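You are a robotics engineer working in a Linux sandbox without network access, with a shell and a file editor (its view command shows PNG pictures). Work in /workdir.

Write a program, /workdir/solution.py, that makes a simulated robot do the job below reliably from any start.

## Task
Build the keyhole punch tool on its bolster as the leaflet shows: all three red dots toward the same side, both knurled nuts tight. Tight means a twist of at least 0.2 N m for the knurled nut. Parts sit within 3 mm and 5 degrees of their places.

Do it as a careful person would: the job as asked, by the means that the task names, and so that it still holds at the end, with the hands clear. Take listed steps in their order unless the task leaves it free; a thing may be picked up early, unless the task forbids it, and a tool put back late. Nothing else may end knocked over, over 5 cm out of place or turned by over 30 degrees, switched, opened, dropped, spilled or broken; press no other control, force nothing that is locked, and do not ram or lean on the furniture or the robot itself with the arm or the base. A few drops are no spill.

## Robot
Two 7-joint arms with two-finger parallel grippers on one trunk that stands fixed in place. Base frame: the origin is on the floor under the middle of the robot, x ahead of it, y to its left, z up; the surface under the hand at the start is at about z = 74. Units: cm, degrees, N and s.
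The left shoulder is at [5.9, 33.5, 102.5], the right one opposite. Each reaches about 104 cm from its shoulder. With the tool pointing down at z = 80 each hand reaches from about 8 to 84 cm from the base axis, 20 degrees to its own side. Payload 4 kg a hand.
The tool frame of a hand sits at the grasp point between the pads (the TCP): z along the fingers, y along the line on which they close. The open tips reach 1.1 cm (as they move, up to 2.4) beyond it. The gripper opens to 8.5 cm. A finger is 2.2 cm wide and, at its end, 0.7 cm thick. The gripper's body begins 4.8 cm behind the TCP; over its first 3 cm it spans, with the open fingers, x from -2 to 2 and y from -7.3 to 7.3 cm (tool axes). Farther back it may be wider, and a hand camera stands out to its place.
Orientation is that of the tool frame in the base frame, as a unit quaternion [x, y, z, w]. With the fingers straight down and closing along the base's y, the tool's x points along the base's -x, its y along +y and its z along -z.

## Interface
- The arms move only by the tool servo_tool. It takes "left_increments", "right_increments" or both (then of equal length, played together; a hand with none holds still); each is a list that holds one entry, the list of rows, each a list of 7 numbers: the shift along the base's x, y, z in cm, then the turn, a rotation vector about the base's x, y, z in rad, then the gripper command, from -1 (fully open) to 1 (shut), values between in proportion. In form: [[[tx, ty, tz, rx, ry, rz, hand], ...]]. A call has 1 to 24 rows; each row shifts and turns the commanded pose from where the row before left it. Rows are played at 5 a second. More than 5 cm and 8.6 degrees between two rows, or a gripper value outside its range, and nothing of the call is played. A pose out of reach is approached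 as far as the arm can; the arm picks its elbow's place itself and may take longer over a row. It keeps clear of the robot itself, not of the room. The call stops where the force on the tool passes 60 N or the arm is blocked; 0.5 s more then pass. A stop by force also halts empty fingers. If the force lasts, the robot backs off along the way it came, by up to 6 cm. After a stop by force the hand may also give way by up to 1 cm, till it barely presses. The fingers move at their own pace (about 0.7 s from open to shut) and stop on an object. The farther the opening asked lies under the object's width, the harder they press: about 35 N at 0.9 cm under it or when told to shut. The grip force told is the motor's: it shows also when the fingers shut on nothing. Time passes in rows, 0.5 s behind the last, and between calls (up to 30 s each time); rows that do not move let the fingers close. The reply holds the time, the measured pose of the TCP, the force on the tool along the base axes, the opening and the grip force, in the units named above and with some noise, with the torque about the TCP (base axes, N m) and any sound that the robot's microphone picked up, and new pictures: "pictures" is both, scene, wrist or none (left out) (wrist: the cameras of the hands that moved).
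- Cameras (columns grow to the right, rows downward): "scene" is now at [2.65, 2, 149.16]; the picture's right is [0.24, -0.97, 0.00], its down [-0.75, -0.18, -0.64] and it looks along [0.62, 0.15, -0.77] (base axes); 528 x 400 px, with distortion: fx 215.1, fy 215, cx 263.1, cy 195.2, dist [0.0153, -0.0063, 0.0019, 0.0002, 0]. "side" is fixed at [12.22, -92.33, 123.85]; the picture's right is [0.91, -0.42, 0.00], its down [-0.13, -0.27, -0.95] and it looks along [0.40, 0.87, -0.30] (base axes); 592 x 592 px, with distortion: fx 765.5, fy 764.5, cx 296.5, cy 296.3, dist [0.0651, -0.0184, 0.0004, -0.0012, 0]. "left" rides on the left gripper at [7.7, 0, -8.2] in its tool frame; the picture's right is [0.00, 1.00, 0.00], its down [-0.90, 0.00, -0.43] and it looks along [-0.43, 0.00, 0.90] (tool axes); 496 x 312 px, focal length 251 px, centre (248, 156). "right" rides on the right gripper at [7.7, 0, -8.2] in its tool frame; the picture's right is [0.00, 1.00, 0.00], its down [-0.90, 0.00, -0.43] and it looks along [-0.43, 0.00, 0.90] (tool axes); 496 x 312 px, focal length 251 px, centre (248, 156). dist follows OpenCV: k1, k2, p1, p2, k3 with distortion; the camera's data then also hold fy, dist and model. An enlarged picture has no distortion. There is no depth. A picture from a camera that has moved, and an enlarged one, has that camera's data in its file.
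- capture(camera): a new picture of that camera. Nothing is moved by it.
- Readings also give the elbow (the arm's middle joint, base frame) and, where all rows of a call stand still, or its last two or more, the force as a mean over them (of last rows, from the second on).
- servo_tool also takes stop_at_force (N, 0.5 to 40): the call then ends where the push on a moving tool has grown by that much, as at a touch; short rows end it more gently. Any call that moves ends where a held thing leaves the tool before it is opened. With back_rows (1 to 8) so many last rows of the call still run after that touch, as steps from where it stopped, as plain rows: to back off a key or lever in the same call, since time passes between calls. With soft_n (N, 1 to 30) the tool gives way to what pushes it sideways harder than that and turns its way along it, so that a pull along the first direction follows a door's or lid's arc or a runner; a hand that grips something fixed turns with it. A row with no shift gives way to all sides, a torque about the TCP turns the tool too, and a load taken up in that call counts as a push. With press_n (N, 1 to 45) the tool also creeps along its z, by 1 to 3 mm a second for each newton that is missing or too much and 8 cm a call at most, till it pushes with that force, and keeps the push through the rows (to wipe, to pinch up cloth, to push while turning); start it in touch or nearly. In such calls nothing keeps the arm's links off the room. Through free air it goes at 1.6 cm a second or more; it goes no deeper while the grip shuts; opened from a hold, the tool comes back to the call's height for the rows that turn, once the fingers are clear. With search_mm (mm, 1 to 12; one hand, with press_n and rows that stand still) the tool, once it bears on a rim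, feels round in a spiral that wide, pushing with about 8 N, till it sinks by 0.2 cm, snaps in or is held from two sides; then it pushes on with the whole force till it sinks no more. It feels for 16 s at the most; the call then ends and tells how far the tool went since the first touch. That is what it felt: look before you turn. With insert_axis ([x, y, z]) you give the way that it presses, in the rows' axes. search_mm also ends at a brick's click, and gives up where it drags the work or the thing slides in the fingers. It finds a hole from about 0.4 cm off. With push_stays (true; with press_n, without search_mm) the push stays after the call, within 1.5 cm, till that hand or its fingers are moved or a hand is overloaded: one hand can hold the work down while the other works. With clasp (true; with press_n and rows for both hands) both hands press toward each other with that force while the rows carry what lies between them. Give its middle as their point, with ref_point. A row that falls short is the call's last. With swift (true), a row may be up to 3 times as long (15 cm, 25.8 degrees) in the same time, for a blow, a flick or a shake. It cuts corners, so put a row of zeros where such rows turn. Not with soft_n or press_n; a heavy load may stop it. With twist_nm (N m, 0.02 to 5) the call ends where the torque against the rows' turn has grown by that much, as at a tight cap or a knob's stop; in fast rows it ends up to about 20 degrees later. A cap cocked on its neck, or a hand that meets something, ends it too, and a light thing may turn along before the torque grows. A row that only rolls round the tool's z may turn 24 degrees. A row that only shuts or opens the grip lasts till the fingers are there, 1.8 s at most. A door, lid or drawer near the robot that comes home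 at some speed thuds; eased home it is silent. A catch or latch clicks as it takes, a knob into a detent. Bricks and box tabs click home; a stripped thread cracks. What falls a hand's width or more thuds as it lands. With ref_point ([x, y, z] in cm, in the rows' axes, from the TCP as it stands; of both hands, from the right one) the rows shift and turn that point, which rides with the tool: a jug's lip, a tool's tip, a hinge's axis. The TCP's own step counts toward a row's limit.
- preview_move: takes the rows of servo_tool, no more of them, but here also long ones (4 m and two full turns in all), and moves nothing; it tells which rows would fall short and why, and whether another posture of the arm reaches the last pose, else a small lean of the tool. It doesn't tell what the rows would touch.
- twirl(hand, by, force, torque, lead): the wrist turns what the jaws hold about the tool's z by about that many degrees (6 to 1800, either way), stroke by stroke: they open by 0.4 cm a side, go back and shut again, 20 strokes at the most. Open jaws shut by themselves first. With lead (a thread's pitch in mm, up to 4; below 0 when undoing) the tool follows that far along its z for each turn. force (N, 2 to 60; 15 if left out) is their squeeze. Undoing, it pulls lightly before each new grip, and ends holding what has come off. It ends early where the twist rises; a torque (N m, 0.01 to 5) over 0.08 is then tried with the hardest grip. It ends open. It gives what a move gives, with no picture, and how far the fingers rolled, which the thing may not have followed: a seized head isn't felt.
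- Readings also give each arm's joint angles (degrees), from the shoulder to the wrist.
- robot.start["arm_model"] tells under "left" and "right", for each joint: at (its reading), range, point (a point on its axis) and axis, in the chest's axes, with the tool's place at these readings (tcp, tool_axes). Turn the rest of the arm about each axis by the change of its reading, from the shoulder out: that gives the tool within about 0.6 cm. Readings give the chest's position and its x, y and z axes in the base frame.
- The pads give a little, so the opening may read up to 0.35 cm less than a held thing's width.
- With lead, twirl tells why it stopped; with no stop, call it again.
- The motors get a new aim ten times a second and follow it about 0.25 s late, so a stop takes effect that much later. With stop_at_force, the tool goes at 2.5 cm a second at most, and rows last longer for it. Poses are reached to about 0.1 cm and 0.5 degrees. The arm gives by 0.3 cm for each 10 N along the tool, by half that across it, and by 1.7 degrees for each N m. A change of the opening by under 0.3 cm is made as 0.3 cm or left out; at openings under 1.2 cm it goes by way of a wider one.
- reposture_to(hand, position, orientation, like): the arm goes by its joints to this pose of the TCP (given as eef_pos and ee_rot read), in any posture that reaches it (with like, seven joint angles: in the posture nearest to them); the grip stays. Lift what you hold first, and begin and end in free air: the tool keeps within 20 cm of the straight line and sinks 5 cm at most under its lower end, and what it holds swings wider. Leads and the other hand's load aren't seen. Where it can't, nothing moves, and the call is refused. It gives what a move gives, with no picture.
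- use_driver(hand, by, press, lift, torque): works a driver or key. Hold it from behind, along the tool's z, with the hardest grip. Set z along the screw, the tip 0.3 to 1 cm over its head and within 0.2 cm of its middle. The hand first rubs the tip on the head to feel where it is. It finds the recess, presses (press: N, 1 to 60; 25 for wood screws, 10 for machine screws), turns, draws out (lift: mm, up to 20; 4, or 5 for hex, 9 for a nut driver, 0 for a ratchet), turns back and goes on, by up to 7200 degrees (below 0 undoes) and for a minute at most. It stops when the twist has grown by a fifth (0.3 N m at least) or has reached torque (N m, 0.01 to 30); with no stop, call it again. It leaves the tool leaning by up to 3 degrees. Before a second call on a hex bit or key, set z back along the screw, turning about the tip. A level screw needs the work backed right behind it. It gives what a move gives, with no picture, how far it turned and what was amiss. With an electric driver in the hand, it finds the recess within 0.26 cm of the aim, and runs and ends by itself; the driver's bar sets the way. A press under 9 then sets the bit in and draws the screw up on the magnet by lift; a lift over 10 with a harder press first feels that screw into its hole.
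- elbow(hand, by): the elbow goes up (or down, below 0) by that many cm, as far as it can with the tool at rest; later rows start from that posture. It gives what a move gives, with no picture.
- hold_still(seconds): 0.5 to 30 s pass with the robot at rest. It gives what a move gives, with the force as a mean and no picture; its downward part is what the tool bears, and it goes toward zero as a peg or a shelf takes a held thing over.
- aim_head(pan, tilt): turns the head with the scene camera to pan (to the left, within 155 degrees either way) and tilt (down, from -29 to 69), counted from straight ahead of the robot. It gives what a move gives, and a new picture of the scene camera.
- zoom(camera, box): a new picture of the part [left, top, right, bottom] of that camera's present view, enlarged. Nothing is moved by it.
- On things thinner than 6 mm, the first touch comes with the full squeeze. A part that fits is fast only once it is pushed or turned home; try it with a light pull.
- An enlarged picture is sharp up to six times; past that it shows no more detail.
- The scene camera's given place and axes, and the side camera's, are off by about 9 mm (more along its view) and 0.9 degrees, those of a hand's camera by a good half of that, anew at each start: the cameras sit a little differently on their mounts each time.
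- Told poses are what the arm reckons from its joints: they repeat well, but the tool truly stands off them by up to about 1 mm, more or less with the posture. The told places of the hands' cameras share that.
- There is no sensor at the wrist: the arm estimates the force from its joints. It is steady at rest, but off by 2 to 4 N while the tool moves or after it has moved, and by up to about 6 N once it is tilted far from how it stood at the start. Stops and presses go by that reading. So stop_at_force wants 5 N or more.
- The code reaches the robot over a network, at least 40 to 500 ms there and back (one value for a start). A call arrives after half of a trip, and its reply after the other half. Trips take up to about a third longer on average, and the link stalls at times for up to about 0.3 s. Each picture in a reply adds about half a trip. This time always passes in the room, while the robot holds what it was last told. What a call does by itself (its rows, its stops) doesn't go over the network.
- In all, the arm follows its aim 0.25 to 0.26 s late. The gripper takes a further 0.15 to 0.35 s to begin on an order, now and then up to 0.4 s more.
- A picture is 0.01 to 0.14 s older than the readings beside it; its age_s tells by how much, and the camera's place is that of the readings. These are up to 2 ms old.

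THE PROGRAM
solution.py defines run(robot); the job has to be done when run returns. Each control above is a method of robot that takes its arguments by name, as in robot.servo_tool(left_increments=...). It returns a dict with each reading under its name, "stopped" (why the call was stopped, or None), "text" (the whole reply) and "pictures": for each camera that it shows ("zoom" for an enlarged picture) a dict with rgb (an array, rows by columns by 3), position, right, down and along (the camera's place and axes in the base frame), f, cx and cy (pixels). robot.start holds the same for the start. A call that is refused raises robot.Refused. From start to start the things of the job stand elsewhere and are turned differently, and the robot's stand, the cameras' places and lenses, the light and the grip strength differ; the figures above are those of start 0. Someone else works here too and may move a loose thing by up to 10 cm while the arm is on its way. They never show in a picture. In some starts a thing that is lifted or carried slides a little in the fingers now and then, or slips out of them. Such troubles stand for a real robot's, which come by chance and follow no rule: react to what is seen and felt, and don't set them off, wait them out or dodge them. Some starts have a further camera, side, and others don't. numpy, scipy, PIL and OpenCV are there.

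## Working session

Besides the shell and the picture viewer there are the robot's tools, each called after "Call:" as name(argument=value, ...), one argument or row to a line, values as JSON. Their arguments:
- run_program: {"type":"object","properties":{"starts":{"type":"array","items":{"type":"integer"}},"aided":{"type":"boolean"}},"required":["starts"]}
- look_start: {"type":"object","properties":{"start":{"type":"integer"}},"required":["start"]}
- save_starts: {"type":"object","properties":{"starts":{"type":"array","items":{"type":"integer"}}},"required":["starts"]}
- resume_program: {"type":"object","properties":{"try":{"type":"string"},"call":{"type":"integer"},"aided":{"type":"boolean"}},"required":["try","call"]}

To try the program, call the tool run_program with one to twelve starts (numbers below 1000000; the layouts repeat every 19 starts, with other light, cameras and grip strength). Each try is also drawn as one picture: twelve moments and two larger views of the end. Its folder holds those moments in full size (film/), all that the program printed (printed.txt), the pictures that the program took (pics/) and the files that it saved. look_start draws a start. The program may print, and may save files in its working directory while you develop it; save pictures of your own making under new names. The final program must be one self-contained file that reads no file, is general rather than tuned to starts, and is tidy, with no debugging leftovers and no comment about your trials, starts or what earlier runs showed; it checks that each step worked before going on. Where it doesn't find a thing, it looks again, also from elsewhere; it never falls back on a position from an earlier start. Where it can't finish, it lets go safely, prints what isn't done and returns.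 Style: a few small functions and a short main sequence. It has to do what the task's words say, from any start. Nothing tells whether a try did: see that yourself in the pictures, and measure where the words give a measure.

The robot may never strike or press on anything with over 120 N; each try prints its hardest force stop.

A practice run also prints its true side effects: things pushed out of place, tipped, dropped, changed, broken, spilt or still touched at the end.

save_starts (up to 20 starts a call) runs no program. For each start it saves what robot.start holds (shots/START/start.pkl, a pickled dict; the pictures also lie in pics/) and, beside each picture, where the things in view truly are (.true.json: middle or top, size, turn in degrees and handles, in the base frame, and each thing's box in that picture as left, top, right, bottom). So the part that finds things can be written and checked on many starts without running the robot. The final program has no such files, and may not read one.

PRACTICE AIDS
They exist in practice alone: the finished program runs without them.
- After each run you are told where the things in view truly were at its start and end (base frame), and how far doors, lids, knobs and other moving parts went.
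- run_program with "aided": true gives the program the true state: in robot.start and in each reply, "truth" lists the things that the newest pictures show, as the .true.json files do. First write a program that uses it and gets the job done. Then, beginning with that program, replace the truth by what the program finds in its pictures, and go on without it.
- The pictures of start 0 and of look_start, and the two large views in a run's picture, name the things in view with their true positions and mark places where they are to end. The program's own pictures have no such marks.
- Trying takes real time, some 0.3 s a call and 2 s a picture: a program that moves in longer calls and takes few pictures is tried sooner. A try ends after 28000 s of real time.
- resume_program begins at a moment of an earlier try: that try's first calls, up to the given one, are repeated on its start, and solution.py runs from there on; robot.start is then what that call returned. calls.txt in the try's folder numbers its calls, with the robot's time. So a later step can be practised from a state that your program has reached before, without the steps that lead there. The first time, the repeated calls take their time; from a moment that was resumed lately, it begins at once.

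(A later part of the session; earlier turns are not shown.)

Call:
run_program(
  starts=[0,1,4,5,7,8,9,13,16,17,18],
  aided=true,
)

```text
start 0: the program ran to its end; ended at 2108 s after 721 calls; force stops 0; side effects: none; picture: runs/017_start0/film.png
truly, at the start (base frame, cm): keyhole die middle [58.3, -13.9, 77.9], turned -91.0 degrees; keyhole punch middle [61.1, 14.3, 76.5], turned -141.0 degrees; stripper plate middle [63.6, 43.4, 74.4], turned -82.0 degrees; punch plate middle [75.8, 41.9, 75.9], turned -86.0 degrees; shank plate middle [81.4, 22.4, 75.9], turned -113.0 degrees; guide pillar middle [72.9, -2.6, 79.0], turned -91.0 degrees; round die middle [58.5, -2.3, 77.9], turned -91.0 degrees; stock guide middle [51.4, 37.0, 74.5], turned 137.0 degrees; die spring middle [65.7, -2.4, 78.3], turned -91.0 degrees; round punch middle [79.7, -16.1, 76.5], turned -83.0 degrees; guide pillar middle [72.8, -8.4, 79.0], turned -91.0 degrees; round die middle [58.4, -8.1, 77.9], turned -91.0 degrees; stock guide middle [51.1, 14.4, 74.5], turned 11.0 degrees; die spring middle [65.6, -8.2, 78.3], turned -91.0 degrees; round punch middle [85.5, 11.2, 76.5], turned -31.0 degrees; knurled nut middle [58.2, -19.7, 77.4], turned -91.0 degrees
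truly, at the end (base frame, cm): keyhole die middle [68.0, 14.5, 76.5], turned -90.0 degrees; keyhole punch middle [68.1, 14.5, 80.9], turned -91.0 degrees; stripper plate middle [68.0, 14.5, 78.3], turned 90.0 degrees; punch plate middle [68.1, 14.5, 83.6], turned 90.0 degrees; shank plate middle [81.4, 22.4, 75.9], turned -113.0 degrees; guide pillar middle [68.0, 22.7, 79.1], turned -76.0 degrees; round die middle [68.0, 17.7, 76.5], turned -158.0 degrees; stock guide middle [68.0, 19.7, 77.3], turned 90.0 degrees; die spring middle [68.1, 22.7, 80.2], turned -75.0 degrees; round punch middle [79.7, -16.1, 76.5], turned -83.0 degrees; guide pillar middle [68.0, 6.3, 79.1], turned -75.0 degrees; round die middle [68.0, 11.3, 76.5], turned -166.0 degrees; stock guide middle [68.0, 9.3, 77.3], turned -90.0 degrees; die spring middle [68.0, 6.3, 80.2], turned -90.0 degrees; round punch middle [77.8, 6.1, 74.6], turned -77.0 degrees; knurled nut middle [58.2, -19.7, 77.4], turned -91.0 degrees
Stopped, as a round punch is not to be found. Not done: fitting a round punch, fitting a round punch, fitting a shank plate, fitting a knurled nut, fitting a knurled nut, tightening the nuts.

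start 1: the program ran to its end; ended at 2278 s after 796 calls; force stops 0; side effects: none; picture: runs/017_start1/film.png
truly, at the start (base frame, cm): keyhole die middle [59.3, -25.2, 77.9], turned -90.0 degrees; keyhole punch middle [48.0, -28.7, 76.5], turned 175.0 degrees; stripper plate middle [41.4, 14.5, 74.4], turned -25.0 degrees; punch plate middle [60.5, 29.5, 75.9], turned -78.0 degrees; shank plate middle [71.4, 25.0, 75.9], turned 69.0 degrees; guide pillar middle [73.7, -13.6, 79.0], turned -90.0 degrees; round die middle [59.3, -13.6, 77.9], turned -90.0 degrees; stock guide middle [48.8, -3.2, 74.5], turned -82.0 degrees; die spring middle [66.5, -13.6, 78.3], turned -90.0 degrees; round punch middle [86.5, -30.7, 76.5], turned 90.0 degrees; guide pillar middle [73.7, -19.4, 79.0], turned -90.0 degrees; round die middle [59.3, -19.4, 77.9], turned -90.0 degrees; stock guide middle [77.6, 5.5, 74.5], turned 92.0 degrees; die spring middle [66.5, -19.4, 78.3], turned -90.0 degrees; round punch middle [52.6, -12.7, 76.5], turned 153.0 degrees; knurled nut middle [59.3, -31.0, 77.4], turned -90.0 degrees
truly, at the end (base frame, cm): keyhole die middle [63.0, 4.5, 76.5], turned -90.0 degrees; keyhole punch middle [62.8, 4.5, 80.9], turned -90.0 degrees; stripper plate middle [62.9, 4.5, 78.3], turned -89.0 degrees; punch plate middle [62.8, 4.5, 83.6], turned -89.0 degrees; shank plate middle [78.9, 10.4, 75.7], turned 60.0 degrees; guide pillar middle [63.0, -3.7, 79.1], turned 50.0 degrees; round die middle [63.0, 7.7, 76.5], turned 8.0 degrees; stock guide middle [63.0, -0.7, 77.3], turned -90.0 degrees; die spring middle [62.8, 12.7, 80.2], turned 75.0 degrees; round punch middle [62.9, 1.3, 80.9], turned -179.0 degrees; guide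 pillar middle [62.9, 12.7, 79.1], turned -56.0 degrees; round die middle [63.0, 1.3, 76.5], turned -15.0 degrees; stock guide middle [63.0, 9.7, 77.3], turned -90.0 degrees; die spring middle [62.9, -3.7, 80.2], turned -75.0 degrees; round punch middle [62.8, 7.7, 80.9], turned 122.0 degrees; knurled nut middle [59.3, -31.0, 77.4], turned -90.0 degrees
Stopped, as a shank plate is not to be found. Not done: fitting a shank plate, fitting a knurled nut, fitting a knurled nut, tightening the nuts.

start 4: the program ran to its end; ended at 2290 s after 707 calls; force stops 0; side effects: none; picture: runs/017_start4/film.png
truly, at the start (base frame, cm): keyhole die middle [54.9, -20.6, 77.9], turned -97.0 degrees; keyhole punch middle [83.8, -14.2, 76.5], turned -116.0 degrees; stripper plate middle [47.0, 33.0, 74.4], turned 121.0 degrees; punch plate middle [61.8, 32.6, 75.9], turned 105.0 degrees; shank plate middle [75.9, 44.7, 75.9], turned -97.0 degrees; guide pillar middle [70.5, -10.8, 79.0], turned -97.0 degrees; round die middle [56.2, -9.1, 77.9], turned -97.0 degrees; stock guide middle [73.6, 28.5, 74.5], turned 144.0 degrees; die spring middle [63.4, -9.9, 78.3], turned -97.0 degrees; round punch middle [42.8, -2.5, 76.5], turned -18.0 degrees; guide pillar middle [69.9, -16.5, 79.0], turned -97.0 degrees; round die middle [55.6, -14.9, 77.9], turned -97.0 degrees; stock guide middle [70.5, 9.2, 74.5], turned -45.0 degrees; die spring middle [62.7, -15.7, 78.3], turned -97.0 degrees; round punch middle [38.7, -12.7, 76.5], turned 119.0 degrees; knurled nut middle [54.2, -26.4, 77.4], turned -97.0 degrees
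truly, at the end (base frame, cm): keyhole die middle [58.0, 9.5, 76.5], turned -90.0 degrees; keyhole punch middle [58.0, 9.6, 80.9], turned -91.0 degrees; stripper plate middle [58.0, 9.6, 78.3], turned 90.0 degrees; punch plate middle [58.0, 9.6, 83.6], turned 88.0 degrees; shank plate middle [58.0, 9.6, 85.3], turned -92.0 degrees; guide pillar middle [58.1, 17.7, 79.1], turned -56.0 degrees; round die middle [58.0, 12.7, 76.5], turned -150.0 degrees; stock guide middle [58.0, 14.7, 77.3], turned 90.0 degrees; die spring middle [58.1, 17.8, 80.2], turned -62.0 degrees; round punch middle [58.1, 12.8, 80.9], turned -50.0 degrees; guide pillar middle [57.9, 1.3, 79.1], turned -169.0 degrees; round die middle [58.0, 6.3, 76.5], turned -60.0 degrees; stock guide middle [58.0, 4.3, 77.3], turned -90.0 degrees; die spring middle [57.9, 1.3, 80.2], turned -81.0 degrees; round punch middle [57.9, 6.4, 80.9], turned 102.0 degrees; knurled nut middle [57.8, 4.4, 84.8], turned 129.0 degrees

start 5: the program ran to its end; ended at 2618 s after 650 calls; force stops 0; side effects: none; picture: runs/017_start5/film.png
truly, at the start (base frame, cm): keyhole die middle [56.9, -24.2, 77.9], turned -83.0 degrees; keyhole punch middle [42.3, -21.5, 76.5], turned 68.0 degrees; stripper plate middle [35.3, 22.3, 74.4], turned -55.0 degrees; punch plate middle [52.4, 29.0, 75.9], turned -120.0 degrees; shank plate middle [67.2, 21.8, 75.9], turned 112.0 degrees; guide pillar middle [69.8, -11.0, 79.0], turned -83.0 degrees; round die middle [55.5, -12.7, 77.9], turned -83.0 degrees; stock guide middle [75.3, 9.4, 74.5], turned 33.0 degrees; die spring middle [62.6, -11.9, 78.3], turned -83.0 degrees; round punch middle [47.1, -22.8, 76.5], turned 150.0 degrees; guide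 pillar middle [70.5, -16.8, 79.0], turned -83.0 degrees; round die middle [56.2, -18.5, 77.9], turned -83.0 degrees; stock guide middle [44.1, -0.2, 74.5], turned 175.0 degrees; die spring middle [63.3, -17.6, 78.3], turned -83.0 degrees; round punch middle [75.5, -0.8, 76.5], turned -1.0 degrees; knurled nut middle [57.6, -30.0, 77.4], turned -83.0 degrees
truly, at the end (base frame, cm):

start 7: the program ran to its end; ended at 2154 s after 705 calls; force stops 0; side effects: none; picture: runs/017_start7/film.png
truly, at the start (base frame, cm): keyhole die middle [50.8, -21.8, 77.9], turned -90.0 degrees; keyhole punch middle [79.4, -1.7, 76.5], turned 80.0 degrees; stripper plate middle [51.7, 12.1, 74.4], turned 88.0 degrees; punch plate middle [45.5, 37.6, 75.9], turned 12.0 degrees; shank plate middle [63.8, 34.9, 75.9], turned -64.0 degrees; guide pillar middle [65.3, -10.4, 79.0], turned -90.0 degrees; round die middle [50.9, -10.2, 77.9], turned -90.0 degrees; stock guide middle [73.9, 3.7, 74.5], turned -175.0 degrees; die spring middle [58.1, -10.3, 78.3], turned -90.0 degrees; round punch middle [83.5, -32.4, 76.5], turned 137.0 degrees; guide pillar middle [65.2, -16.2, 79.0], turned -90.0 degrees; round die middle [50.8, -16.0, 77.9], turned -90.0 degrees; stock guide middle [44.9, -1.8, 74.5], turned 74.0 degrees; die spring middle [58.0, -16.1, 78.3], turned -90.0 degrees; round punch middle [79.8, -5.5, 76.5], turned 180.0 degrees; knurled nut middle [50.7, -27.6, 77.4], turned -90.0 degrees
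truly, at the end (base frame, cm):

start 8: the program ran to its end; ended at 1745 s after 632 calls; force stops 0; side effects: none; picture: runs/017_start8/film.png
truly, at the start (base frame, cm): keyhole die middle [58.4, -15.8, 77.9], turned -88.0 degrees; keyhole punch middle [43.0, 6.3, 76.5], turned -95.0 degrees; stripper plate middle [53.3, 44.4, 74.4], turned -7.0 degrees; punch plate middle [72.2, 16.8, 75.9], turned 100.0 degrees; shank plate middle [77.1, 41.0, 75.9], turned -9.0 degrees; guide pillar middle [72.4, -3.8, 79.0], turned -88.0 degrees; round die middle [58.0, -4.2, 77.9], turned -88.0 degrees; stock guide middle [43.2, 16.6, 74.5], turned -124.0 degrees; die spring middle [65.2, -4.0, 78.3], turned -88.0 degrees; round punch middle [49.7, -15.2, 76.5], turned 9.0 degrees; guide pillar middle [72.6, -9.6, 79.0], turned -88.0 degrees; round die middle [58.2, -10.0, 77.9], turned -88.0 degrees; stock guide middle [78.5, 18.1, 74.5], turned 1.0 degrees; die spring middle [65.4, -9.8, 78.3], turned -88.0 degrees; round punch middle [49.7, 8.3, 76.5], turned -172.0 degrees; knurled nut middle [58.5, -21.6, 77.4], turned -88.0 degrees
truly, at the end (base frame, cm): 
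Stopped, as a punch plate is not to be found. Not done: fitting a punch plate, fitting a keyhole punch, fitting a round punch, fitting a round punch, fitting a shank plate, fitting a knurled nut, fitting a knurled nut, tightening the nuts.

start 9: the program ran to its end; ended at 2084 s after 551 calls; force stops 0; side effects: none; picture: runs/017_start9/film.png
truly, at the start (base frame, cm): keyhole die middle [58.9, -25.7, 77.9], turned -88.0 degrees; keyhole punch middle [42.0, -24.9, 76.5], turned 84.0 degrees; stripper plate middle [36.4, 24.4, 74.4], turned 48.0 degrees; punch plate middle [53.2, 32.9, 75.9], turned -63.0 degrees; shank plate middle [77.3, 38.6, 75.9], turned -149.0 degrees; guide pillar middle [73.0, -13.8, 79.0], turned -88.0 degrees; round die middle [58.6, -14.1, 77.9], turned -88.0 degrees; stock guide middle [66.9, 7.3, 74.5], turned 165.0 degrees; die spring middle [65.8, -13.9, 78.3], turned -88.0 degrees; round punch middle [69.6, -34.8, 76.5], turned 78.0 degrees; guide pillar middle [73.2, -19.6, 79.0], turned -88.0 degrees; round die middle [58.8, -19.9, 77.9], turned -88.0 degrees; stock guide middle [73.1, -1.9, 74.5], turned -18.0 degrees; die spring middle [66.0, -19.7, 78.3], turned -88.0 degrees; round punch middle [78.6, 0.3, 76.5], turned -29.0 degrees; knurled nut middle [59.1, -31.5, 77.4], turned -88.0 degrees
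truly, at the end (base frame, cm): keyhole die middle [58.0, 4.5, 76.5], turned -90.0 degrees; keyhole punch middle [46.5, 1.6, 74.8], turned 170.0 degrees; stripper plate middle [58.0, 4.5, 78.3], turned 90.0 degrees; punch plate middle [58.0, 4.5, 83.6], turned -90.0 degrees; shank plate middle [77.3, 38.6, 75.9], turned -149.0 degrees; guide pillar middle [58.0, 12.7, 79.1], turned -58.0 degrees; round die middle [58.0, 7.7, 76.5], turned -13.0 degrees; stock guide middle [58.0, 9.7, 77.3], turned 90.0 degrees; die spring middle [58.0, 12.8, 80.2], turned -60.0 degrees; round punch middle [69.6, -34.8, 76.5], turned 78.0 degrees; guide pillar middle [58.0, -3.7, 79.1], turned -56.0 degrees; round die middle [58.0, 1.3, 76.5], turned -15.0 degrees; stock guide middle [58.0, -0.7, 77.3], turned -90.0 degrees; die spring middle [58.0, -3.7, 80.2], turned -75.0 degrees; round punch middle [78.6, 0.3, 76.5], turned -29.0 degrees; knurled nut middle [59.1, -31.5, 77.4], turned -88.0 degrees
Stopped, as fitting a keyhole punch does not succeed. Not done: fitting a keyhole punch, fitting a round punch, fitting a round punch, fitting a shank plate, fitting a knurled nut, fitting a knurled nut, tightening the nuts.

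start 13: the program ran to its end; ended at 1288 s after 416 calls; force stops 0; side effects: none; picture: runs/017_start13/film.png
truly, at the start (base frame, cm): keyhole die middle [59.3, -35.2, 77.9], turned -90.0 degrees; keyhole punch middle [63.1, -46.0, 76.5], turned -83.0 degrees; stripper plate middle [38.7, 11.3, 74.4], turned -125.0 degrees; punch plate middle [67.2, 32.1, 75.9], turned -102.0 degrees; shank plate middle [74.0, 5.2, 75.9], turned 94.0 degrees; guide pillar middle [73.7, -23.6, 79.0], turned -90.0 degrees; round die middle [59.3, -23.6, 77.9], turned -90.0 degrees; stock guide middle [53.3, -7.7, 74.5], turned 7.0 degrees; die spring middle [66.5, -23.6, 78.3], turned -90.0 degrees; round punch middle [88.6, -43.0, 76.5], turned 45.0 degrees; guide pillar middle [73.7, -29.4, 79.0], turned -90.0 degrees; round die middle [59.3, -29.4, 77.9], turned -90.0 degrees; stock guide middle [78.0, -12.4, 74.5], turned -138.0 degrees; die spring middle [66.5, -29.4, 78.3], turned -90.0 degrees; round punch middle [51.3, -18.8, 76.5], turned 91.0 degrees; knurled nut middle [59.3, -41.0, 77.4], turned -90.0 degrees
truly, at the end (base frame, cm): keyhole die middle [63.0, -5.5, 76.5], turned -90.0 degrees; keyhole punch middle [63.1, -46.0, 76.5], turned -83.0 degrees; stripper plate middle [38.7, 11.3, 74.4], turned -125.0 degrees; punch plate middle [67.2, 32.1, 75.9], turned -102.0 degrees; shank plate middle [74.0, 5.2, 75.9], turned 94.0 degrees; guide pillar middle [73.7, -23.6, 79.0], turned -90.0 degrees; round die middle [63.0, -2.3, 76.5], turned -15.0 degrees; stock guide middle [63.0, -0.3, 77.3], turned 90.0 degrees; die spring middle [66.5, -23.6, 78.3], turned -90.0 degrees; round punch middle [88.6, -43.0, 76.5], turned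 45.0 degrees; guide pillar middle [73.7, -29.4, 79.0], turned -90.0 degrees; round die middle [63.0, -8.7, 76.5], turned 0.0 degrees; stock guide middle [61.5, -19.1, 74.6], turned -83.0 degrees; die spring middle [66.5, -29.4, 78.3], turned -90.0 degrees; round punch middle [51.3, -18.8, 76.5], turned 91.0 degrees; knurled nut middle [59.3, -41.0, 77.4], turned -90.0 degrees
Stopped, as fitting a stock guide does not succeed. Not done: fitting a stock guide, fitting a guide pillar, fitting a guide pillar, fitting a stripper plate, fitting a die spring, fitting a die spring, fitting a punch plate, fitting a keyhole punch, fitting a round punch, fitting a round punch, fitting a shank plate, fitting a knurled nut, fitting a knurled nut, tightening the nuts.

start 16: the program ran to its end; ended at 2244 s after 667 calls; force stops 0; side effects: none; picture: runs/017_start16/film.png
truly, at the start (base frame, cm): keyhole die middle [50.7, -19.0, 77.9], turned -93.0 degrees; keyhole punch middle [73.6, -19.6, 76.5], turned -123.0 degrees; stripper plate middle [49.2, 37.4, 74.4], turned -106.0 degrees; punch plate middle [72.1, 42.5, 75.9], turned -20.0 degrees; shank plate middle [70.7, 21.1, 75.9], turned 80.0 degrees; guide pillar middle [65.7, -8.1, 79.0], turned -93.0 degrees; round die middle [51.3, -7.4, 77.9], turned -93.0 degrees; stock guide middle [43.8, 19.1, 74.5], turned 77.0 degrees; die spring middle [58.5, -7.8, 78.3], turned -93.0 degrees; round punch middle [43.4, -3.4, 76.5], turned 59.0 degrees; guide pillar middle [65.4, -13.9, 79.0], turned -93.0 degrees; round die middle [51.0, -13.2, 77.9], turned -93.0 degrees; stock guide middle [46.6, 10.5, 74.5], turned -33.0 degrees; die spring middle [58.2, -13.6, 78.3], turned -93.0 degrees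; round punch middle [48.6, -34.6, 76.5], turned 98.0 degrees; knurled nut middle [50.4, -24.8, 77.4], turned -93.0 degrees
truly, at the end (base frame, cm): keyhole die middle [58.0, 9.5, 76.5], turned -90.0 degrees; keyhole punch middle [58.0, 9.5, 80.9], turned -91.0 degrees; stripper plate middle [58.0, 9.5, 78.3], turned 90.0 degrees; punch plate middle [58.0, 9.5, 83.6], turned -92.0 degrees; shank plate middle [57.9, 9.5, 85.3], turned 88.0 degrees; guide pillar middle [58.1, 17.7, 79.1], turned -59.0 degrees; round die middle [58.0, 12.7, 76.5], turned -135.0 degrees; stock guide middle [58.0, 14.7, 77.3], turned 90.0 degrees; die spring middle [58.1, 17.7, 80.2], turned -60.0 degrees; round punch middle [58.1, 12.7, 80.9], turned 28.0 degrees; guide pillar middle [57.9, 1.3, 79.1], turned 34.0 degrees; round die middle [58.0, 6.3, 76.5], turned -36.0 degrees; stock guide middle [58.0, 4.3, 77.3], turned -90.0 degrees; die spring middle [57.8, 1.3, 80.2], turned -91.0 degrees; round punch middle [57.9, 6.3, 80.9], turned -150.0 degrees; knurled nut middle [57.8, 4.3, 84.9], turned -47.0 degrees

start 17: the program ran to its end; ended at 1481 s after 542 calls; force stops 0; side effects: none; picture: runs/017_start17/film.png
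truly, at the start (base frame, cm): keyhole die middle [60.1, -25.3, 77.9], turned -86.0 degrees; keyhole punch middle [34.3, -26.7, 76.5], turned -15.0 degrees; stripper plate middle [47.0, 41.6, 74.4], turned -94.0 degrees; punch plate middle [59.4, 32.9, 75.9], turned -94.0 degrees; shank plate middle [70.8, 26.0, 75.9], turned -75.0 degrees; guide pillar middle [73.7, -12.8, 79.0], turned -86.0 degrees; round die middle [59.4, -13.7, 77.9], turned -86.0 degrees; stock guide middle [45.6, 18.6, 74.5], turned 166.0 degrees; die spring middle [66.5, -13.3, 78.3], turned -86.0 degrees; round punch middle [40.3, -20.9, 76.5], turned -170.0 degrees; guide pillar middle [74.1, -18.6, 79.0], turned -86.0 degrees; round die middle [59.7, -19.5, 77.9], turned -86.0 degrees; stock guide middle [73.6, 2.5, 74.5], turned 90.0 degrees; die spring middle [66.9, -19.1, 78.3], turned -86.0 degrees; round punch middle [58.2, -3.9, 76.9], turned -152.0 degrees; knurled nut middle [60.4, -31.1, 77.4], turned -86.0 degrees
truly, at the end (base frame, cm): 
Stopped, as a punch plate is not to be found. Not done: fitting a punch plate, fitting a keyhole punch, fitting a round punch, fitting a round punch, fitting a shank plate, fitting a knurled nut, fitting a knurled nut, tightening the nuts.

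start 18: the program ran to its end; ended at 1363 s after 433 calls; force stops 0; side effects: none; picture: runs/017_start18/film.png
truly, at the start (base frame, cm): keyhole die middle [52.0, -25.3, 77.9], turned -89.0 degrees; keyhole punch middle [46.9, -30.3, 76.5], turned 59.0 degrees; stripper plate middle [39.0, 5.8, 74.4], turned -81.0 degrees; punch plate middle [41.3, 27.0, 75.9], turned -1.0 degrees; shank plate middle [68.0, 42.6, 75.9], turned 38.0 degrees; guide pillar middle [66.2, -13.4, 79.0], turned -89.0 degrees; round die middle [51.8, -13.7, 77.9], turned -89.0 degrees; stock guide middle [75.5, -6.0, 74.5], turned 87.0 degrees; die spring middle [59.0, -13.6, 78.3], turned -89.0 degrees; round punch middle [77.7, -2.0, 76.5], turned 53.0 degrees; guide pillar middle [66.3, -19.2, 79.0], turned -89.0 degrees; round die middle [51.9, -19.5, 77.9], turned -89.0 degrees; stock guide middle [70.4, 1.8, 74.5], turned -36.0 degrees; die spring middle [59.1, -19.4, 78.3], turned -89.0 degrees; round punch middle [73.9, -9.8, 76.5], turned -60.0 degrees; knurled nut middle [52.1, -31.1, 77.4], turned -89.0 degrees
truly, at the end (base frame, cm): keyhole die middle [58.0, 4.5, 76.5], turned -90.0 degrees; keyhole punch middle [58.0, 4.4, 80.9], turned -91.0 degrees; stripper plate middle [58.0, 4.4, 78.3], turned -90.0 degrees; punch plate middle [58.0, 4.4, 83.6], turned -92.0 degrees; shank plate middle [58.0, 4.4, 85.3], turned 88.0 degrees; guide pillar middle [58.1, 12.7, 79.1], turned -57.0 degrees; round die middle [58.0, 7.7, 76.5], turned -137.0 degrees; stock guide middle [58.0, -0.7, 77.3], turned 90.0 degrees; die spring middle [58.1, 12.7, 80.2], turned -61.0 degrees; round punch middle [58.1, 7.6, 80.9], turned 107.0 degrees; guide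 pillar middle [57.9, -3.7, 79.1], turned -57.0 degrees; round die middle [58.0, 1.3, 76.5], turned -15.0 degrees; stock guide middle [58.0, 9.7, 77.3], turned -90.0 degrees; die spring middle [57.9, -3.8, 80.2], turned -75.0 degrees; round punch middle [57.9, 1.2, 80.9], turned 13.0 degrees; knurled nut middle [57.8, -0.8, 84.8], turned -61.0 degrees
```

```bash
cd /workdir; wc -l src/*.py dev/*.py; cat ev.sh; ls runs | tail -15
```

```text
  183 src/a_geom.py
  183 src/b_parts.py
  244 src/c_vision.py
  165 src/d_arm.py
  151 src/e_plan.py
  199 src/f_survey.py
  130 src/g_search.py
  348 src/h_steps.py
   26 dev/e1.py
   43 dev/e2.py
   20 dev/e3.py
   17 dev/e4.py
   27 dev/e5.py
   21 dev/lay.py
   62 dev/log.py
   27 dev/slip.py
   12 dev/survey_only.py
 1858 total
#!/bin/bash
# ev.sh dir [max]: events
grep -E "^(TROUBLE|FAKE|FOUND|HELD|END)" $1/log.txt | sed -E 's/ cpu[0-9]+$//; s/out of the fingers//; s/  +/ /g; s/^TROUBLE (the|a)/T/' | uniq -c | sed -E 's/^ +1 //' | head -${2:-30} | cut -c1-${3:-150}
016_start2
016_start3
016_start5
016_start6
017_start0
017_start1
017_start13
017_start16
017_start17
017_start18
017_start4
017_start5
017_start7
017_start8
017_start9
```

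```bash
cd /workdir; cat src/a_*.py src/b_*.py
```

```text
"""Builds the keyhole punch tool on its bolster, step by step as the leaflet shows.

Lengths are in cm and angles in degrees. A pose is a 4x4 matrix in the base frame. Parts are found
by laying the edges of their models over the pictures, on the bench and again in the fingers.
"""
import itertools
import re
from collections import Counter
from contextlib import suppress
from dataclasses import dataclass, replace
from functools import cached_property, lru_cache, partial
from operator import itemgetter

import cv2
import numpy as np
from scipy import fft, ndimage
from scipy.optimize import least_squares
from scipy.spatial.transform import Rotation

# ---------------------------------------------------------------- poses

X, Y, Z = np.eye(3)
FIRST = itemgetter(0)


def shift(x=0.0, y=0.0, z=0.0):
    pose = np.eye(4)
    pose[:3, 3] = x, y, z
    return pose


def turn(axis, degrees):
    pose = np.eye(4)
    pose[:3, :3] = cv2.Rodrigues(np.radians(degrees) * np.asarray(axis, float))[0]
    return pose


def frame(axes, origin):
    pose = shift(*origin)
    pose[:3, :3] = axes
    return pose


def nudge(step):
    """The pose for a small step: a shift and a rotation vector."""
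    return shift(*step[:3]) @ turn(step[3:], 1)


def inverse(pose):
    return frame(pose[:3, :3].T, -pose[:3, :3].T @ pose[:3, 3])


def apply(pose, points):
    return np.asarray(points) @ pose[:3, :3].T + pose[:3, 3]


def above(pose, height):
    return shift(z=height) @ pose


def upright(pose):
    return pose[2, 2] > 0.75


def length(vectors):
    return np.linalg.norm(vectors, axis=-1)


def unit(vectors):
    return vectors / np.maximum(length(vectors), 1e-9)[..., None]


def rotation_between(a, b):
    return Rotation.from_matrix(b[:3, :3] @ a[:3, :3].T).as_rotvec(degrees=True)


def bearing(vector):
    return np.degrees(np.arctan2(vector[1], vector[0]))


def wrapped(degrees):
    return (degrees + 180) % 360 - 180


# ---------------------------------------------------------------- shapes


def segment(a, b, gap):
    """Rows of a point and a direction along a straight edge."""
    a, b = np.asarray(a, float), np.asarray(b, float)
    count = max(1, int(length(b - a) / gap))
    points = a + (np.arange(count)[:, None] + 0.5) / count * (b - a)
    return np.hstack([points, np.tile(unit(b - a), (count, 1))])


def slab(start, way, low, high):
    """Where rays enter and leave the space between two parallel planes."""
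    way = np.where(abs(way) < 1e-9, 1e-9, way)
    a, b = (low - start) / way, (high - start) / way
    return np.minimum(a, b), np.maximum(a, b)


@dataclass
class Box:
    """An upright block; without height it is a rectangle drawn on a face."""
    dx: float
    dy: float
    z0: float
    z1: float
    x: float = 0.0
    y: float = 0.0

    def edges(self, eye, gap):
        corners = [(self.x + i * self.dx / 2, self.y + j * self.dy / 2)
                   for i, j in ((-1, -1), (1, -1), (1, 1), (-1, 1))]
        lines = [((*corners[i - 1], z), (*corners[i], z)) for i in range(4) for z in sorted({self.z0, self.z1})]
        lines += [((*c, self.z0), (*c, self.z1)) for c in corners if self.z1 > self.z0]
        return np.vstack([segment(a, b, gap) for a, b in lines])

    def crossing(self, start, way, grow):
        half = np.array([self.dx, self.dy]) / 2 + grow
        enter, leave = slab(start[:, :2] - (self.x, self.y), way[:, :2], -half, half)
        return enter.max(1), leave.min(1)

    def side_gap(self, points):
        over = abs(points[..., :2] - (self.x, self.y)) - (self.dx / 2, self.dy / 2)
        return length(np.maximum(over, 0)) + np.minimum(over.max(-1), 0)


@dataclass
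class Rod:
    """An upright cylinder; without height it is a circle drawn on a face."""
    diameter: float
    z0: float
    z1: float
    x: float = 0.0
    y: float = 0.0

    def edges(self, eye, gap):
        radius, middle = self.diameter / 2, np.array([self.x, self.y, 0])
        angle = np.linspace(0, 2 * np.pi, max(10, int(np.pi * self.diameter / gap)), endpoint=False)
        out = np.stack([np.cos(angle), np.sin(angle), 0 * angle], 1)
        rows = [np.hstack([middle + radius * out + z * Z, np.cross(Z, out)]) for z in sorted({self.z0, self.z1})]
        toward = (eye - middle) * (1, 1, 0)
        if self.z1 > self.z0 and length(toward) > 1.2 * radius:
            for sign in (-1, 1):
                spread = sign * np.degrees(np.arccos(radius / length(toward)))
                foot = middle + radius * apply(turn(Z, spread), unit(toward))
                rows.append(segment(foot + self.z0 * Z, foot + self.z1 * Z, gap))
        return np.vstack(rows)

    def crossing(self, start, way, grow):
        start, way = start[:, :2] - (self.x, self.y), way[:, :2]
        a, b = np.maximum((way ** 2).sum(1), 1e-9), (start * way).sum(1)
        square = b * b - a * ((start ** 2).sum(1) - (self.diameter / 2 + grow) ** 2)
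        root = np.sign(square) * np.sqrt(abs(square))
        return (-b - root) / a, (-b + root) / a

    def side_gap(self, points):
        return length(points[..., :2] - (self.x, self.y)) - self.diameter / 2


def hidden(points, eye, solids, pose, grow):
    """Which points lie behind or in the solids, as seen from the eye."""
    start = apply(inverse(pose), points)
    way = apply(inverse(pose), eye) - start
    behind = np.zeros(len(points), bool)
    for solid in solids:
        enter, leave = solid.crossing(start, way, grow)
        low, high = slab(start[:, 2], way[:, 2], solid.z0 - grow, solid.z1 + grow)
        behind |= np.maximum(np.maximum(enter, low), 0) < np.minimum(np.minimum(leave, high), 1)
    return behind


def gap_to(points, solids, pose):
    """How far each point is from the solids; below zero inside."""
    local = apply(inverse(pose), points)
    gaps = []
    for solid in solids:
        side, rise = solid.side_gap(local), np.maximum(solid.z0 - local[..., 2], local[..., 2] - solid.z1)
        gaps.append(np.hypot(np.maximum(side, 0), np.maximum(rise, 0)) + np.minimum(np.maximum(side, rise), 0))
    return np.min(gaps, 0)


# ---------------------------------------------------------------- the kit

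BENCH = 74.0
BOTH = (-1, 1)
ROUND = 0


def circles(diameter, z, xs=(0,), ys=(0,)):
    return [Rod(diameter, z, z, x, y) for x in xs for y in ys]


def ends(*shapes):
    """The outlines that the shapes leave on a lower and an upper face."""
    return [replace(shape, z0=z, z1=z) for shape in shapes for z in (shape.z0, shape.z1)]


def pair(offset):
    return -offset, offset


@dataclass(eq=False)
class Kind:
    """The model of a part, with its origin in the middle of its foot."""
    name: str
    solids: list
    marks: list
    face: float          # height of the top face by which it is recognised
    period: int          # the turn after which it looks the same again
    colour: str = "grey"
    dot: float = 0.0     # y of its red dot
    tumbles: tuple = ()  # the angles by which it may come to rest tipped over

    @cached_property
    def height(self):
        return max(shape.z1 for shape in self.solids + self.marks)

    @cached_property
    def hull(self):
        return np.vstack([solid.edges(100 * X, 0.7)[:, :3] for solid in self.solids])

    @cached_property
    def radius(self):
        return length(self.hull[:, :2]).max()

    @property
    def middle(self):
        return self.height / 2 * Z

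    @property
    def size(self):
        """How far it may reach out from its middle, however it lies."""
        return max(self.radius, self.height / 2)


@dataclass(eq=False)
class Thing:
    kind: Kind
    pose: np.ndarray
    seat: "Seat" = None  # once it is fitted

    @property
    def place(self):
        return self.pose[:3, 3]


PINS = [Rod(0.6, 2.8, 3.58, x, y) for x in pair(5.2) for y in pair(2.8)]
BOLSTER = Kind("bolster", [Box(22, 11, 0, 2.8)] + PINS,
               [Box(2.63, 3.43, 2.8, 2.8)] + circles(2.22, 2.8, pair(3.2)) + circles(1.6, 2.8, pair(8.2))
               + circles(1.0, 2.8, ys=[-4.2]), 2.8, 360, dot=-4.2)
TRAY = Kind("tray", [Box(23.2, 21.6, 0, 2.8)],
            [Box(1.5, 2.3, 2.8, 2.8, 2.9, 7.2)] + circles(1.08, 2.8, [8.7], [0, 7.2]), 2.8, 360)
LEAFLET = Kind("leaflet", [Box(42.4, 30.3, -12, 0.3, 0, 15.15)], [], 0.3, 360)
LEAFLET_SLOPE = 60
KEY_DIE = Kind("keyhole die", [Box(2.6, 3.4, 0.15, 2.2)],
               circles(0.56, 2.2, ys=[-1.3]) + [Box(2.3, 3.1, 0, 0)]
               + ends(Rod(0.7, 0, 2.2, 0, 0.3), Box(0.35, 0.84, 0, 2.2, 0, -0.42)), 2.2, 360, dot=-1.3, tumbles=(90, 180))
ROUND_DIE = Kind("round die", [Rod(2.18, 0.15, 2.18)], ends(Rod(0.64, 0, 2.2)) + circles(1.88, 0),
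                 2.2, ROUND, tumbles=(90, 180))
GUIDE = Kind("stock guide", [Box(1.2, 8, 0, 1.1)], ends(*(Rod(0.64, 0, 1.1, 0, y) for y in pair(2.8))),
             1.1, 180, "brass", tumbles=(90,))
PILLAR = Kind("guide pillar", [Rod(1.6, 0.3, 9.1)], ends(Rod(1.2, 0, 9.4)), 9.4, ROUND, tumbles=(90,))
STRIPPER = Kind("stripper plate", [Box(20, 5.2, 0, 0.8)],
                [Box(0.97, 1.96, 0.8, 0.8)] + circles(1.64, 0.8, pair(8.2)) + circles(0.74, 0.8, pair(3.2)), 0.8, 180)
SPRING = Kind("die spring", [Rod(2.79, 0.06, 2.96)], ends(Rod(1.74, 0, 3)), 3, ROUND, "blue", tumbles=(90,))
PUNCH_PLATE = Kind("punch plate", [Box(20, 4.4, 0, 0.9)] + [Rod(0.6, 0.9, 3.75, x) for x in pair(5.2)],
                   [Box(1.42, 2.22, 0.9, 0.9)] + circles(1.64, 0.9, pair(8.2)) + circles(1.0, 0.9, pair(3.2))
                   + circles(0.4, 3.9, pair(5.2)), 0.9, 180)
KEY_PUNCH = Kind("keyhole punch", [Box(1.97, 2.76, 4.23, 4.97), Box(1.4, 2.2, 2, 4.23), Rod(0.66, 0, 2, 0, 0.3),
                                   Box(0.3, 0.9, 0, 2, 0, -0.37)], circles(0.72, 5, ys=[-0.9]),
                 5, 360, dot=-0.9, tumbles=(83,))
ROUND_PUNCH = Kind("round punch", [Rod(1.42, 4.1, 4.98), Rod(1, 1.96, 4.1), Rod(0.6, 0, 1.96)], [],
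                   5, ROUND, tumbles=(84,))
SHANK_PLATE = Kind("shank plate", [Box(12.8, 4.4, 0, 0.8), Rod(2.46, 0.8, 3.67)],
                   circles(0.7, 0.8, pair(5.2)) + circles(2.24, 3.8), 0.8, 180)
NUT = Kind("knurled nut", [Rod(2.44, 0.3, 1.28), Rod(1.4, 0, 0.3)], ends(Rod(0.7, 0, 1.3)), 1.3, ROUND, tumbles=(90, 180))


@dataclass
class Hold:
    """Where the fingers take a part: its width there, and a frame between their tips with y on their closing line."""
    width: float
    tips: np.ndarray


def hold(width, z, yaw=0, y=0):
    return Hold(width, shift(0, y, z) @ turn(Z, yaw))


HOLDS = {
    KEY_DIE: [hold(3.4, 1.5), hold(2.6, 1.5, 90)],
    ROUND_DIE: [hold(2.2, 1.5)],
    GUIDE: [hold(1.2, 0.2, 90, y) for y in pair(2.6)] + [hold(8.0, 0.2)],
    PILLAR: [hold(1.6, 6.8)],
    STRIPPER: [hold(5.2, 0.15)],
    SPRING: [hold(2.8, 1.0)],
    PUNCH_PLATE: [hold(4.4, 0.15)],
    KEY_PUNCH: [hold(2.8, 4.28), hold(2.0, 4.28, 90)],
    ROUND_PUNCH: [hold(1.5, 4.28)],
    SHANK_PLATE: [hold(4.4, 0.15)] + [hold(2.46, 1.8, yaw) for yaw in range(0, 180, 45)],
    NUT: [hold(2.46, 0.35)],
}


def holds(kind, pose):
    """The ways to take the part as it rests; a tumbled one is taken across either of its level axes."""
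    if upright(pose):
        return HOLDS[kind]
    size, steepest = [*np.ptp(kind.hull, axis=0)[:2], kind.height], np.argmax(abs(pose[2, :3]))
    up, found = np.eye(3)[steepest] * np.sign(pose[2, steepest]), []
    for index, across in enumerate((X, Y, Z)):
        near_top = max(HOLDS[kind][0].tips[2, 3] + 0.37, min(1.7, kind.height))
        tips = (kind.height / 2 if 2 in (index, steepest) else near_top) * Z - (size[steepest] / 2 - 0.22) * up
        if index != steepest and size[index] < 8.1:
            found.append(Hold(size[index], frame(np.transpose([np.cross(across, up), across, up]), tips)))
    return found


def spare_holds(kind, ways):
    """The holds, and the same holds farther along a long part."""
    moved = [replace(way, tips=way.tips @ shift(along)) for way in ways for along in (-7, -5, -2.5, 2.5, 5, 7)]
    return ways + [way for way in moved
                   if all(gap_to(apply(way.tips, [(-0.7, 0, 0.5), (0.7, 0, 0.5)]), kind.solids[:1], np.eye(4)) < 0)]


def both_ways(kind, pose):
    """The pose and, for a part with a red dot, the same turned round."""
    return [pose, pose @ turn(Z, 180)] if kind.dot else [pose]


def turned_over(kind, pose, axis, degrees):
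    """The part turned about an axis of its own through its middle."""
    return pose @ shift(*kind.middle) @ turn(axis, degrees) @ shift(*-kind.middle)


def resting(kind, pose, spot):
    """The part turned as in pose, lying with its middle over the spot."""
    middle, lowest = apply(pose, kind.middle), apply(pose, np.vstack([kind.hull, [0, 0, 0]]))[:, 2].min()
    return shift(*(spot - np.r_[middle[:2], lowest])) @ pose


def tipped(kind, angles):
    """The part tipped by these angles onto each of its different sides."""
    return [turn(Y, angle) @ turn(Z, side) for angle in angles
            for side in (range(0, 360, 90) if kind.dot and 0 < angle < 180 else [0])]


@dataclass(eq=False)
class Seat:
    """A part's place on the bolster, and how far it slides into or over others to get there."""
    kind: Kind
    x: float
    z: float
    depth: float


THREAD, PITCH = 0.45, 0.1
STEPS = [Seat(kind, x, z, depth) for kind, xs, z, depth in (
    (KEY_DIE, [0], 1.4, 1.4), (ROUND_DIE, pair(3.2), 1.4, 1.4), (GUIDE, pair(5.2), 2.8, 0.92),
    (PILLAR, pair(8.2), 0.4, 2.4), (STRIPPER, [0], 3.9, 5.9), (SPRING, pair(8.2), 4.7, 5.1),
    (PUNCH_PLATE, [0], 7.7, 2.1), (KEY_PUNCH, [0], 4.4, 4.2), (ROUND_PUNCH, pair(3.2), 4.4, 4.2),
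    (SHANK_PLATE, [0], 9.4, 2.2), (NUT, pair(5.2), 10.2 + THREAD, 1.4 - THREAD)) for x in xs]
TRAY_HOLES = {PILLAR: [(-8.7, 7.2), (-2.9, 7.2)], KEY_PUNCH: [(2.9, 7.2)], ROUND_PUNCH: [(8.7, 0), (8.7, 7.2)]}
```

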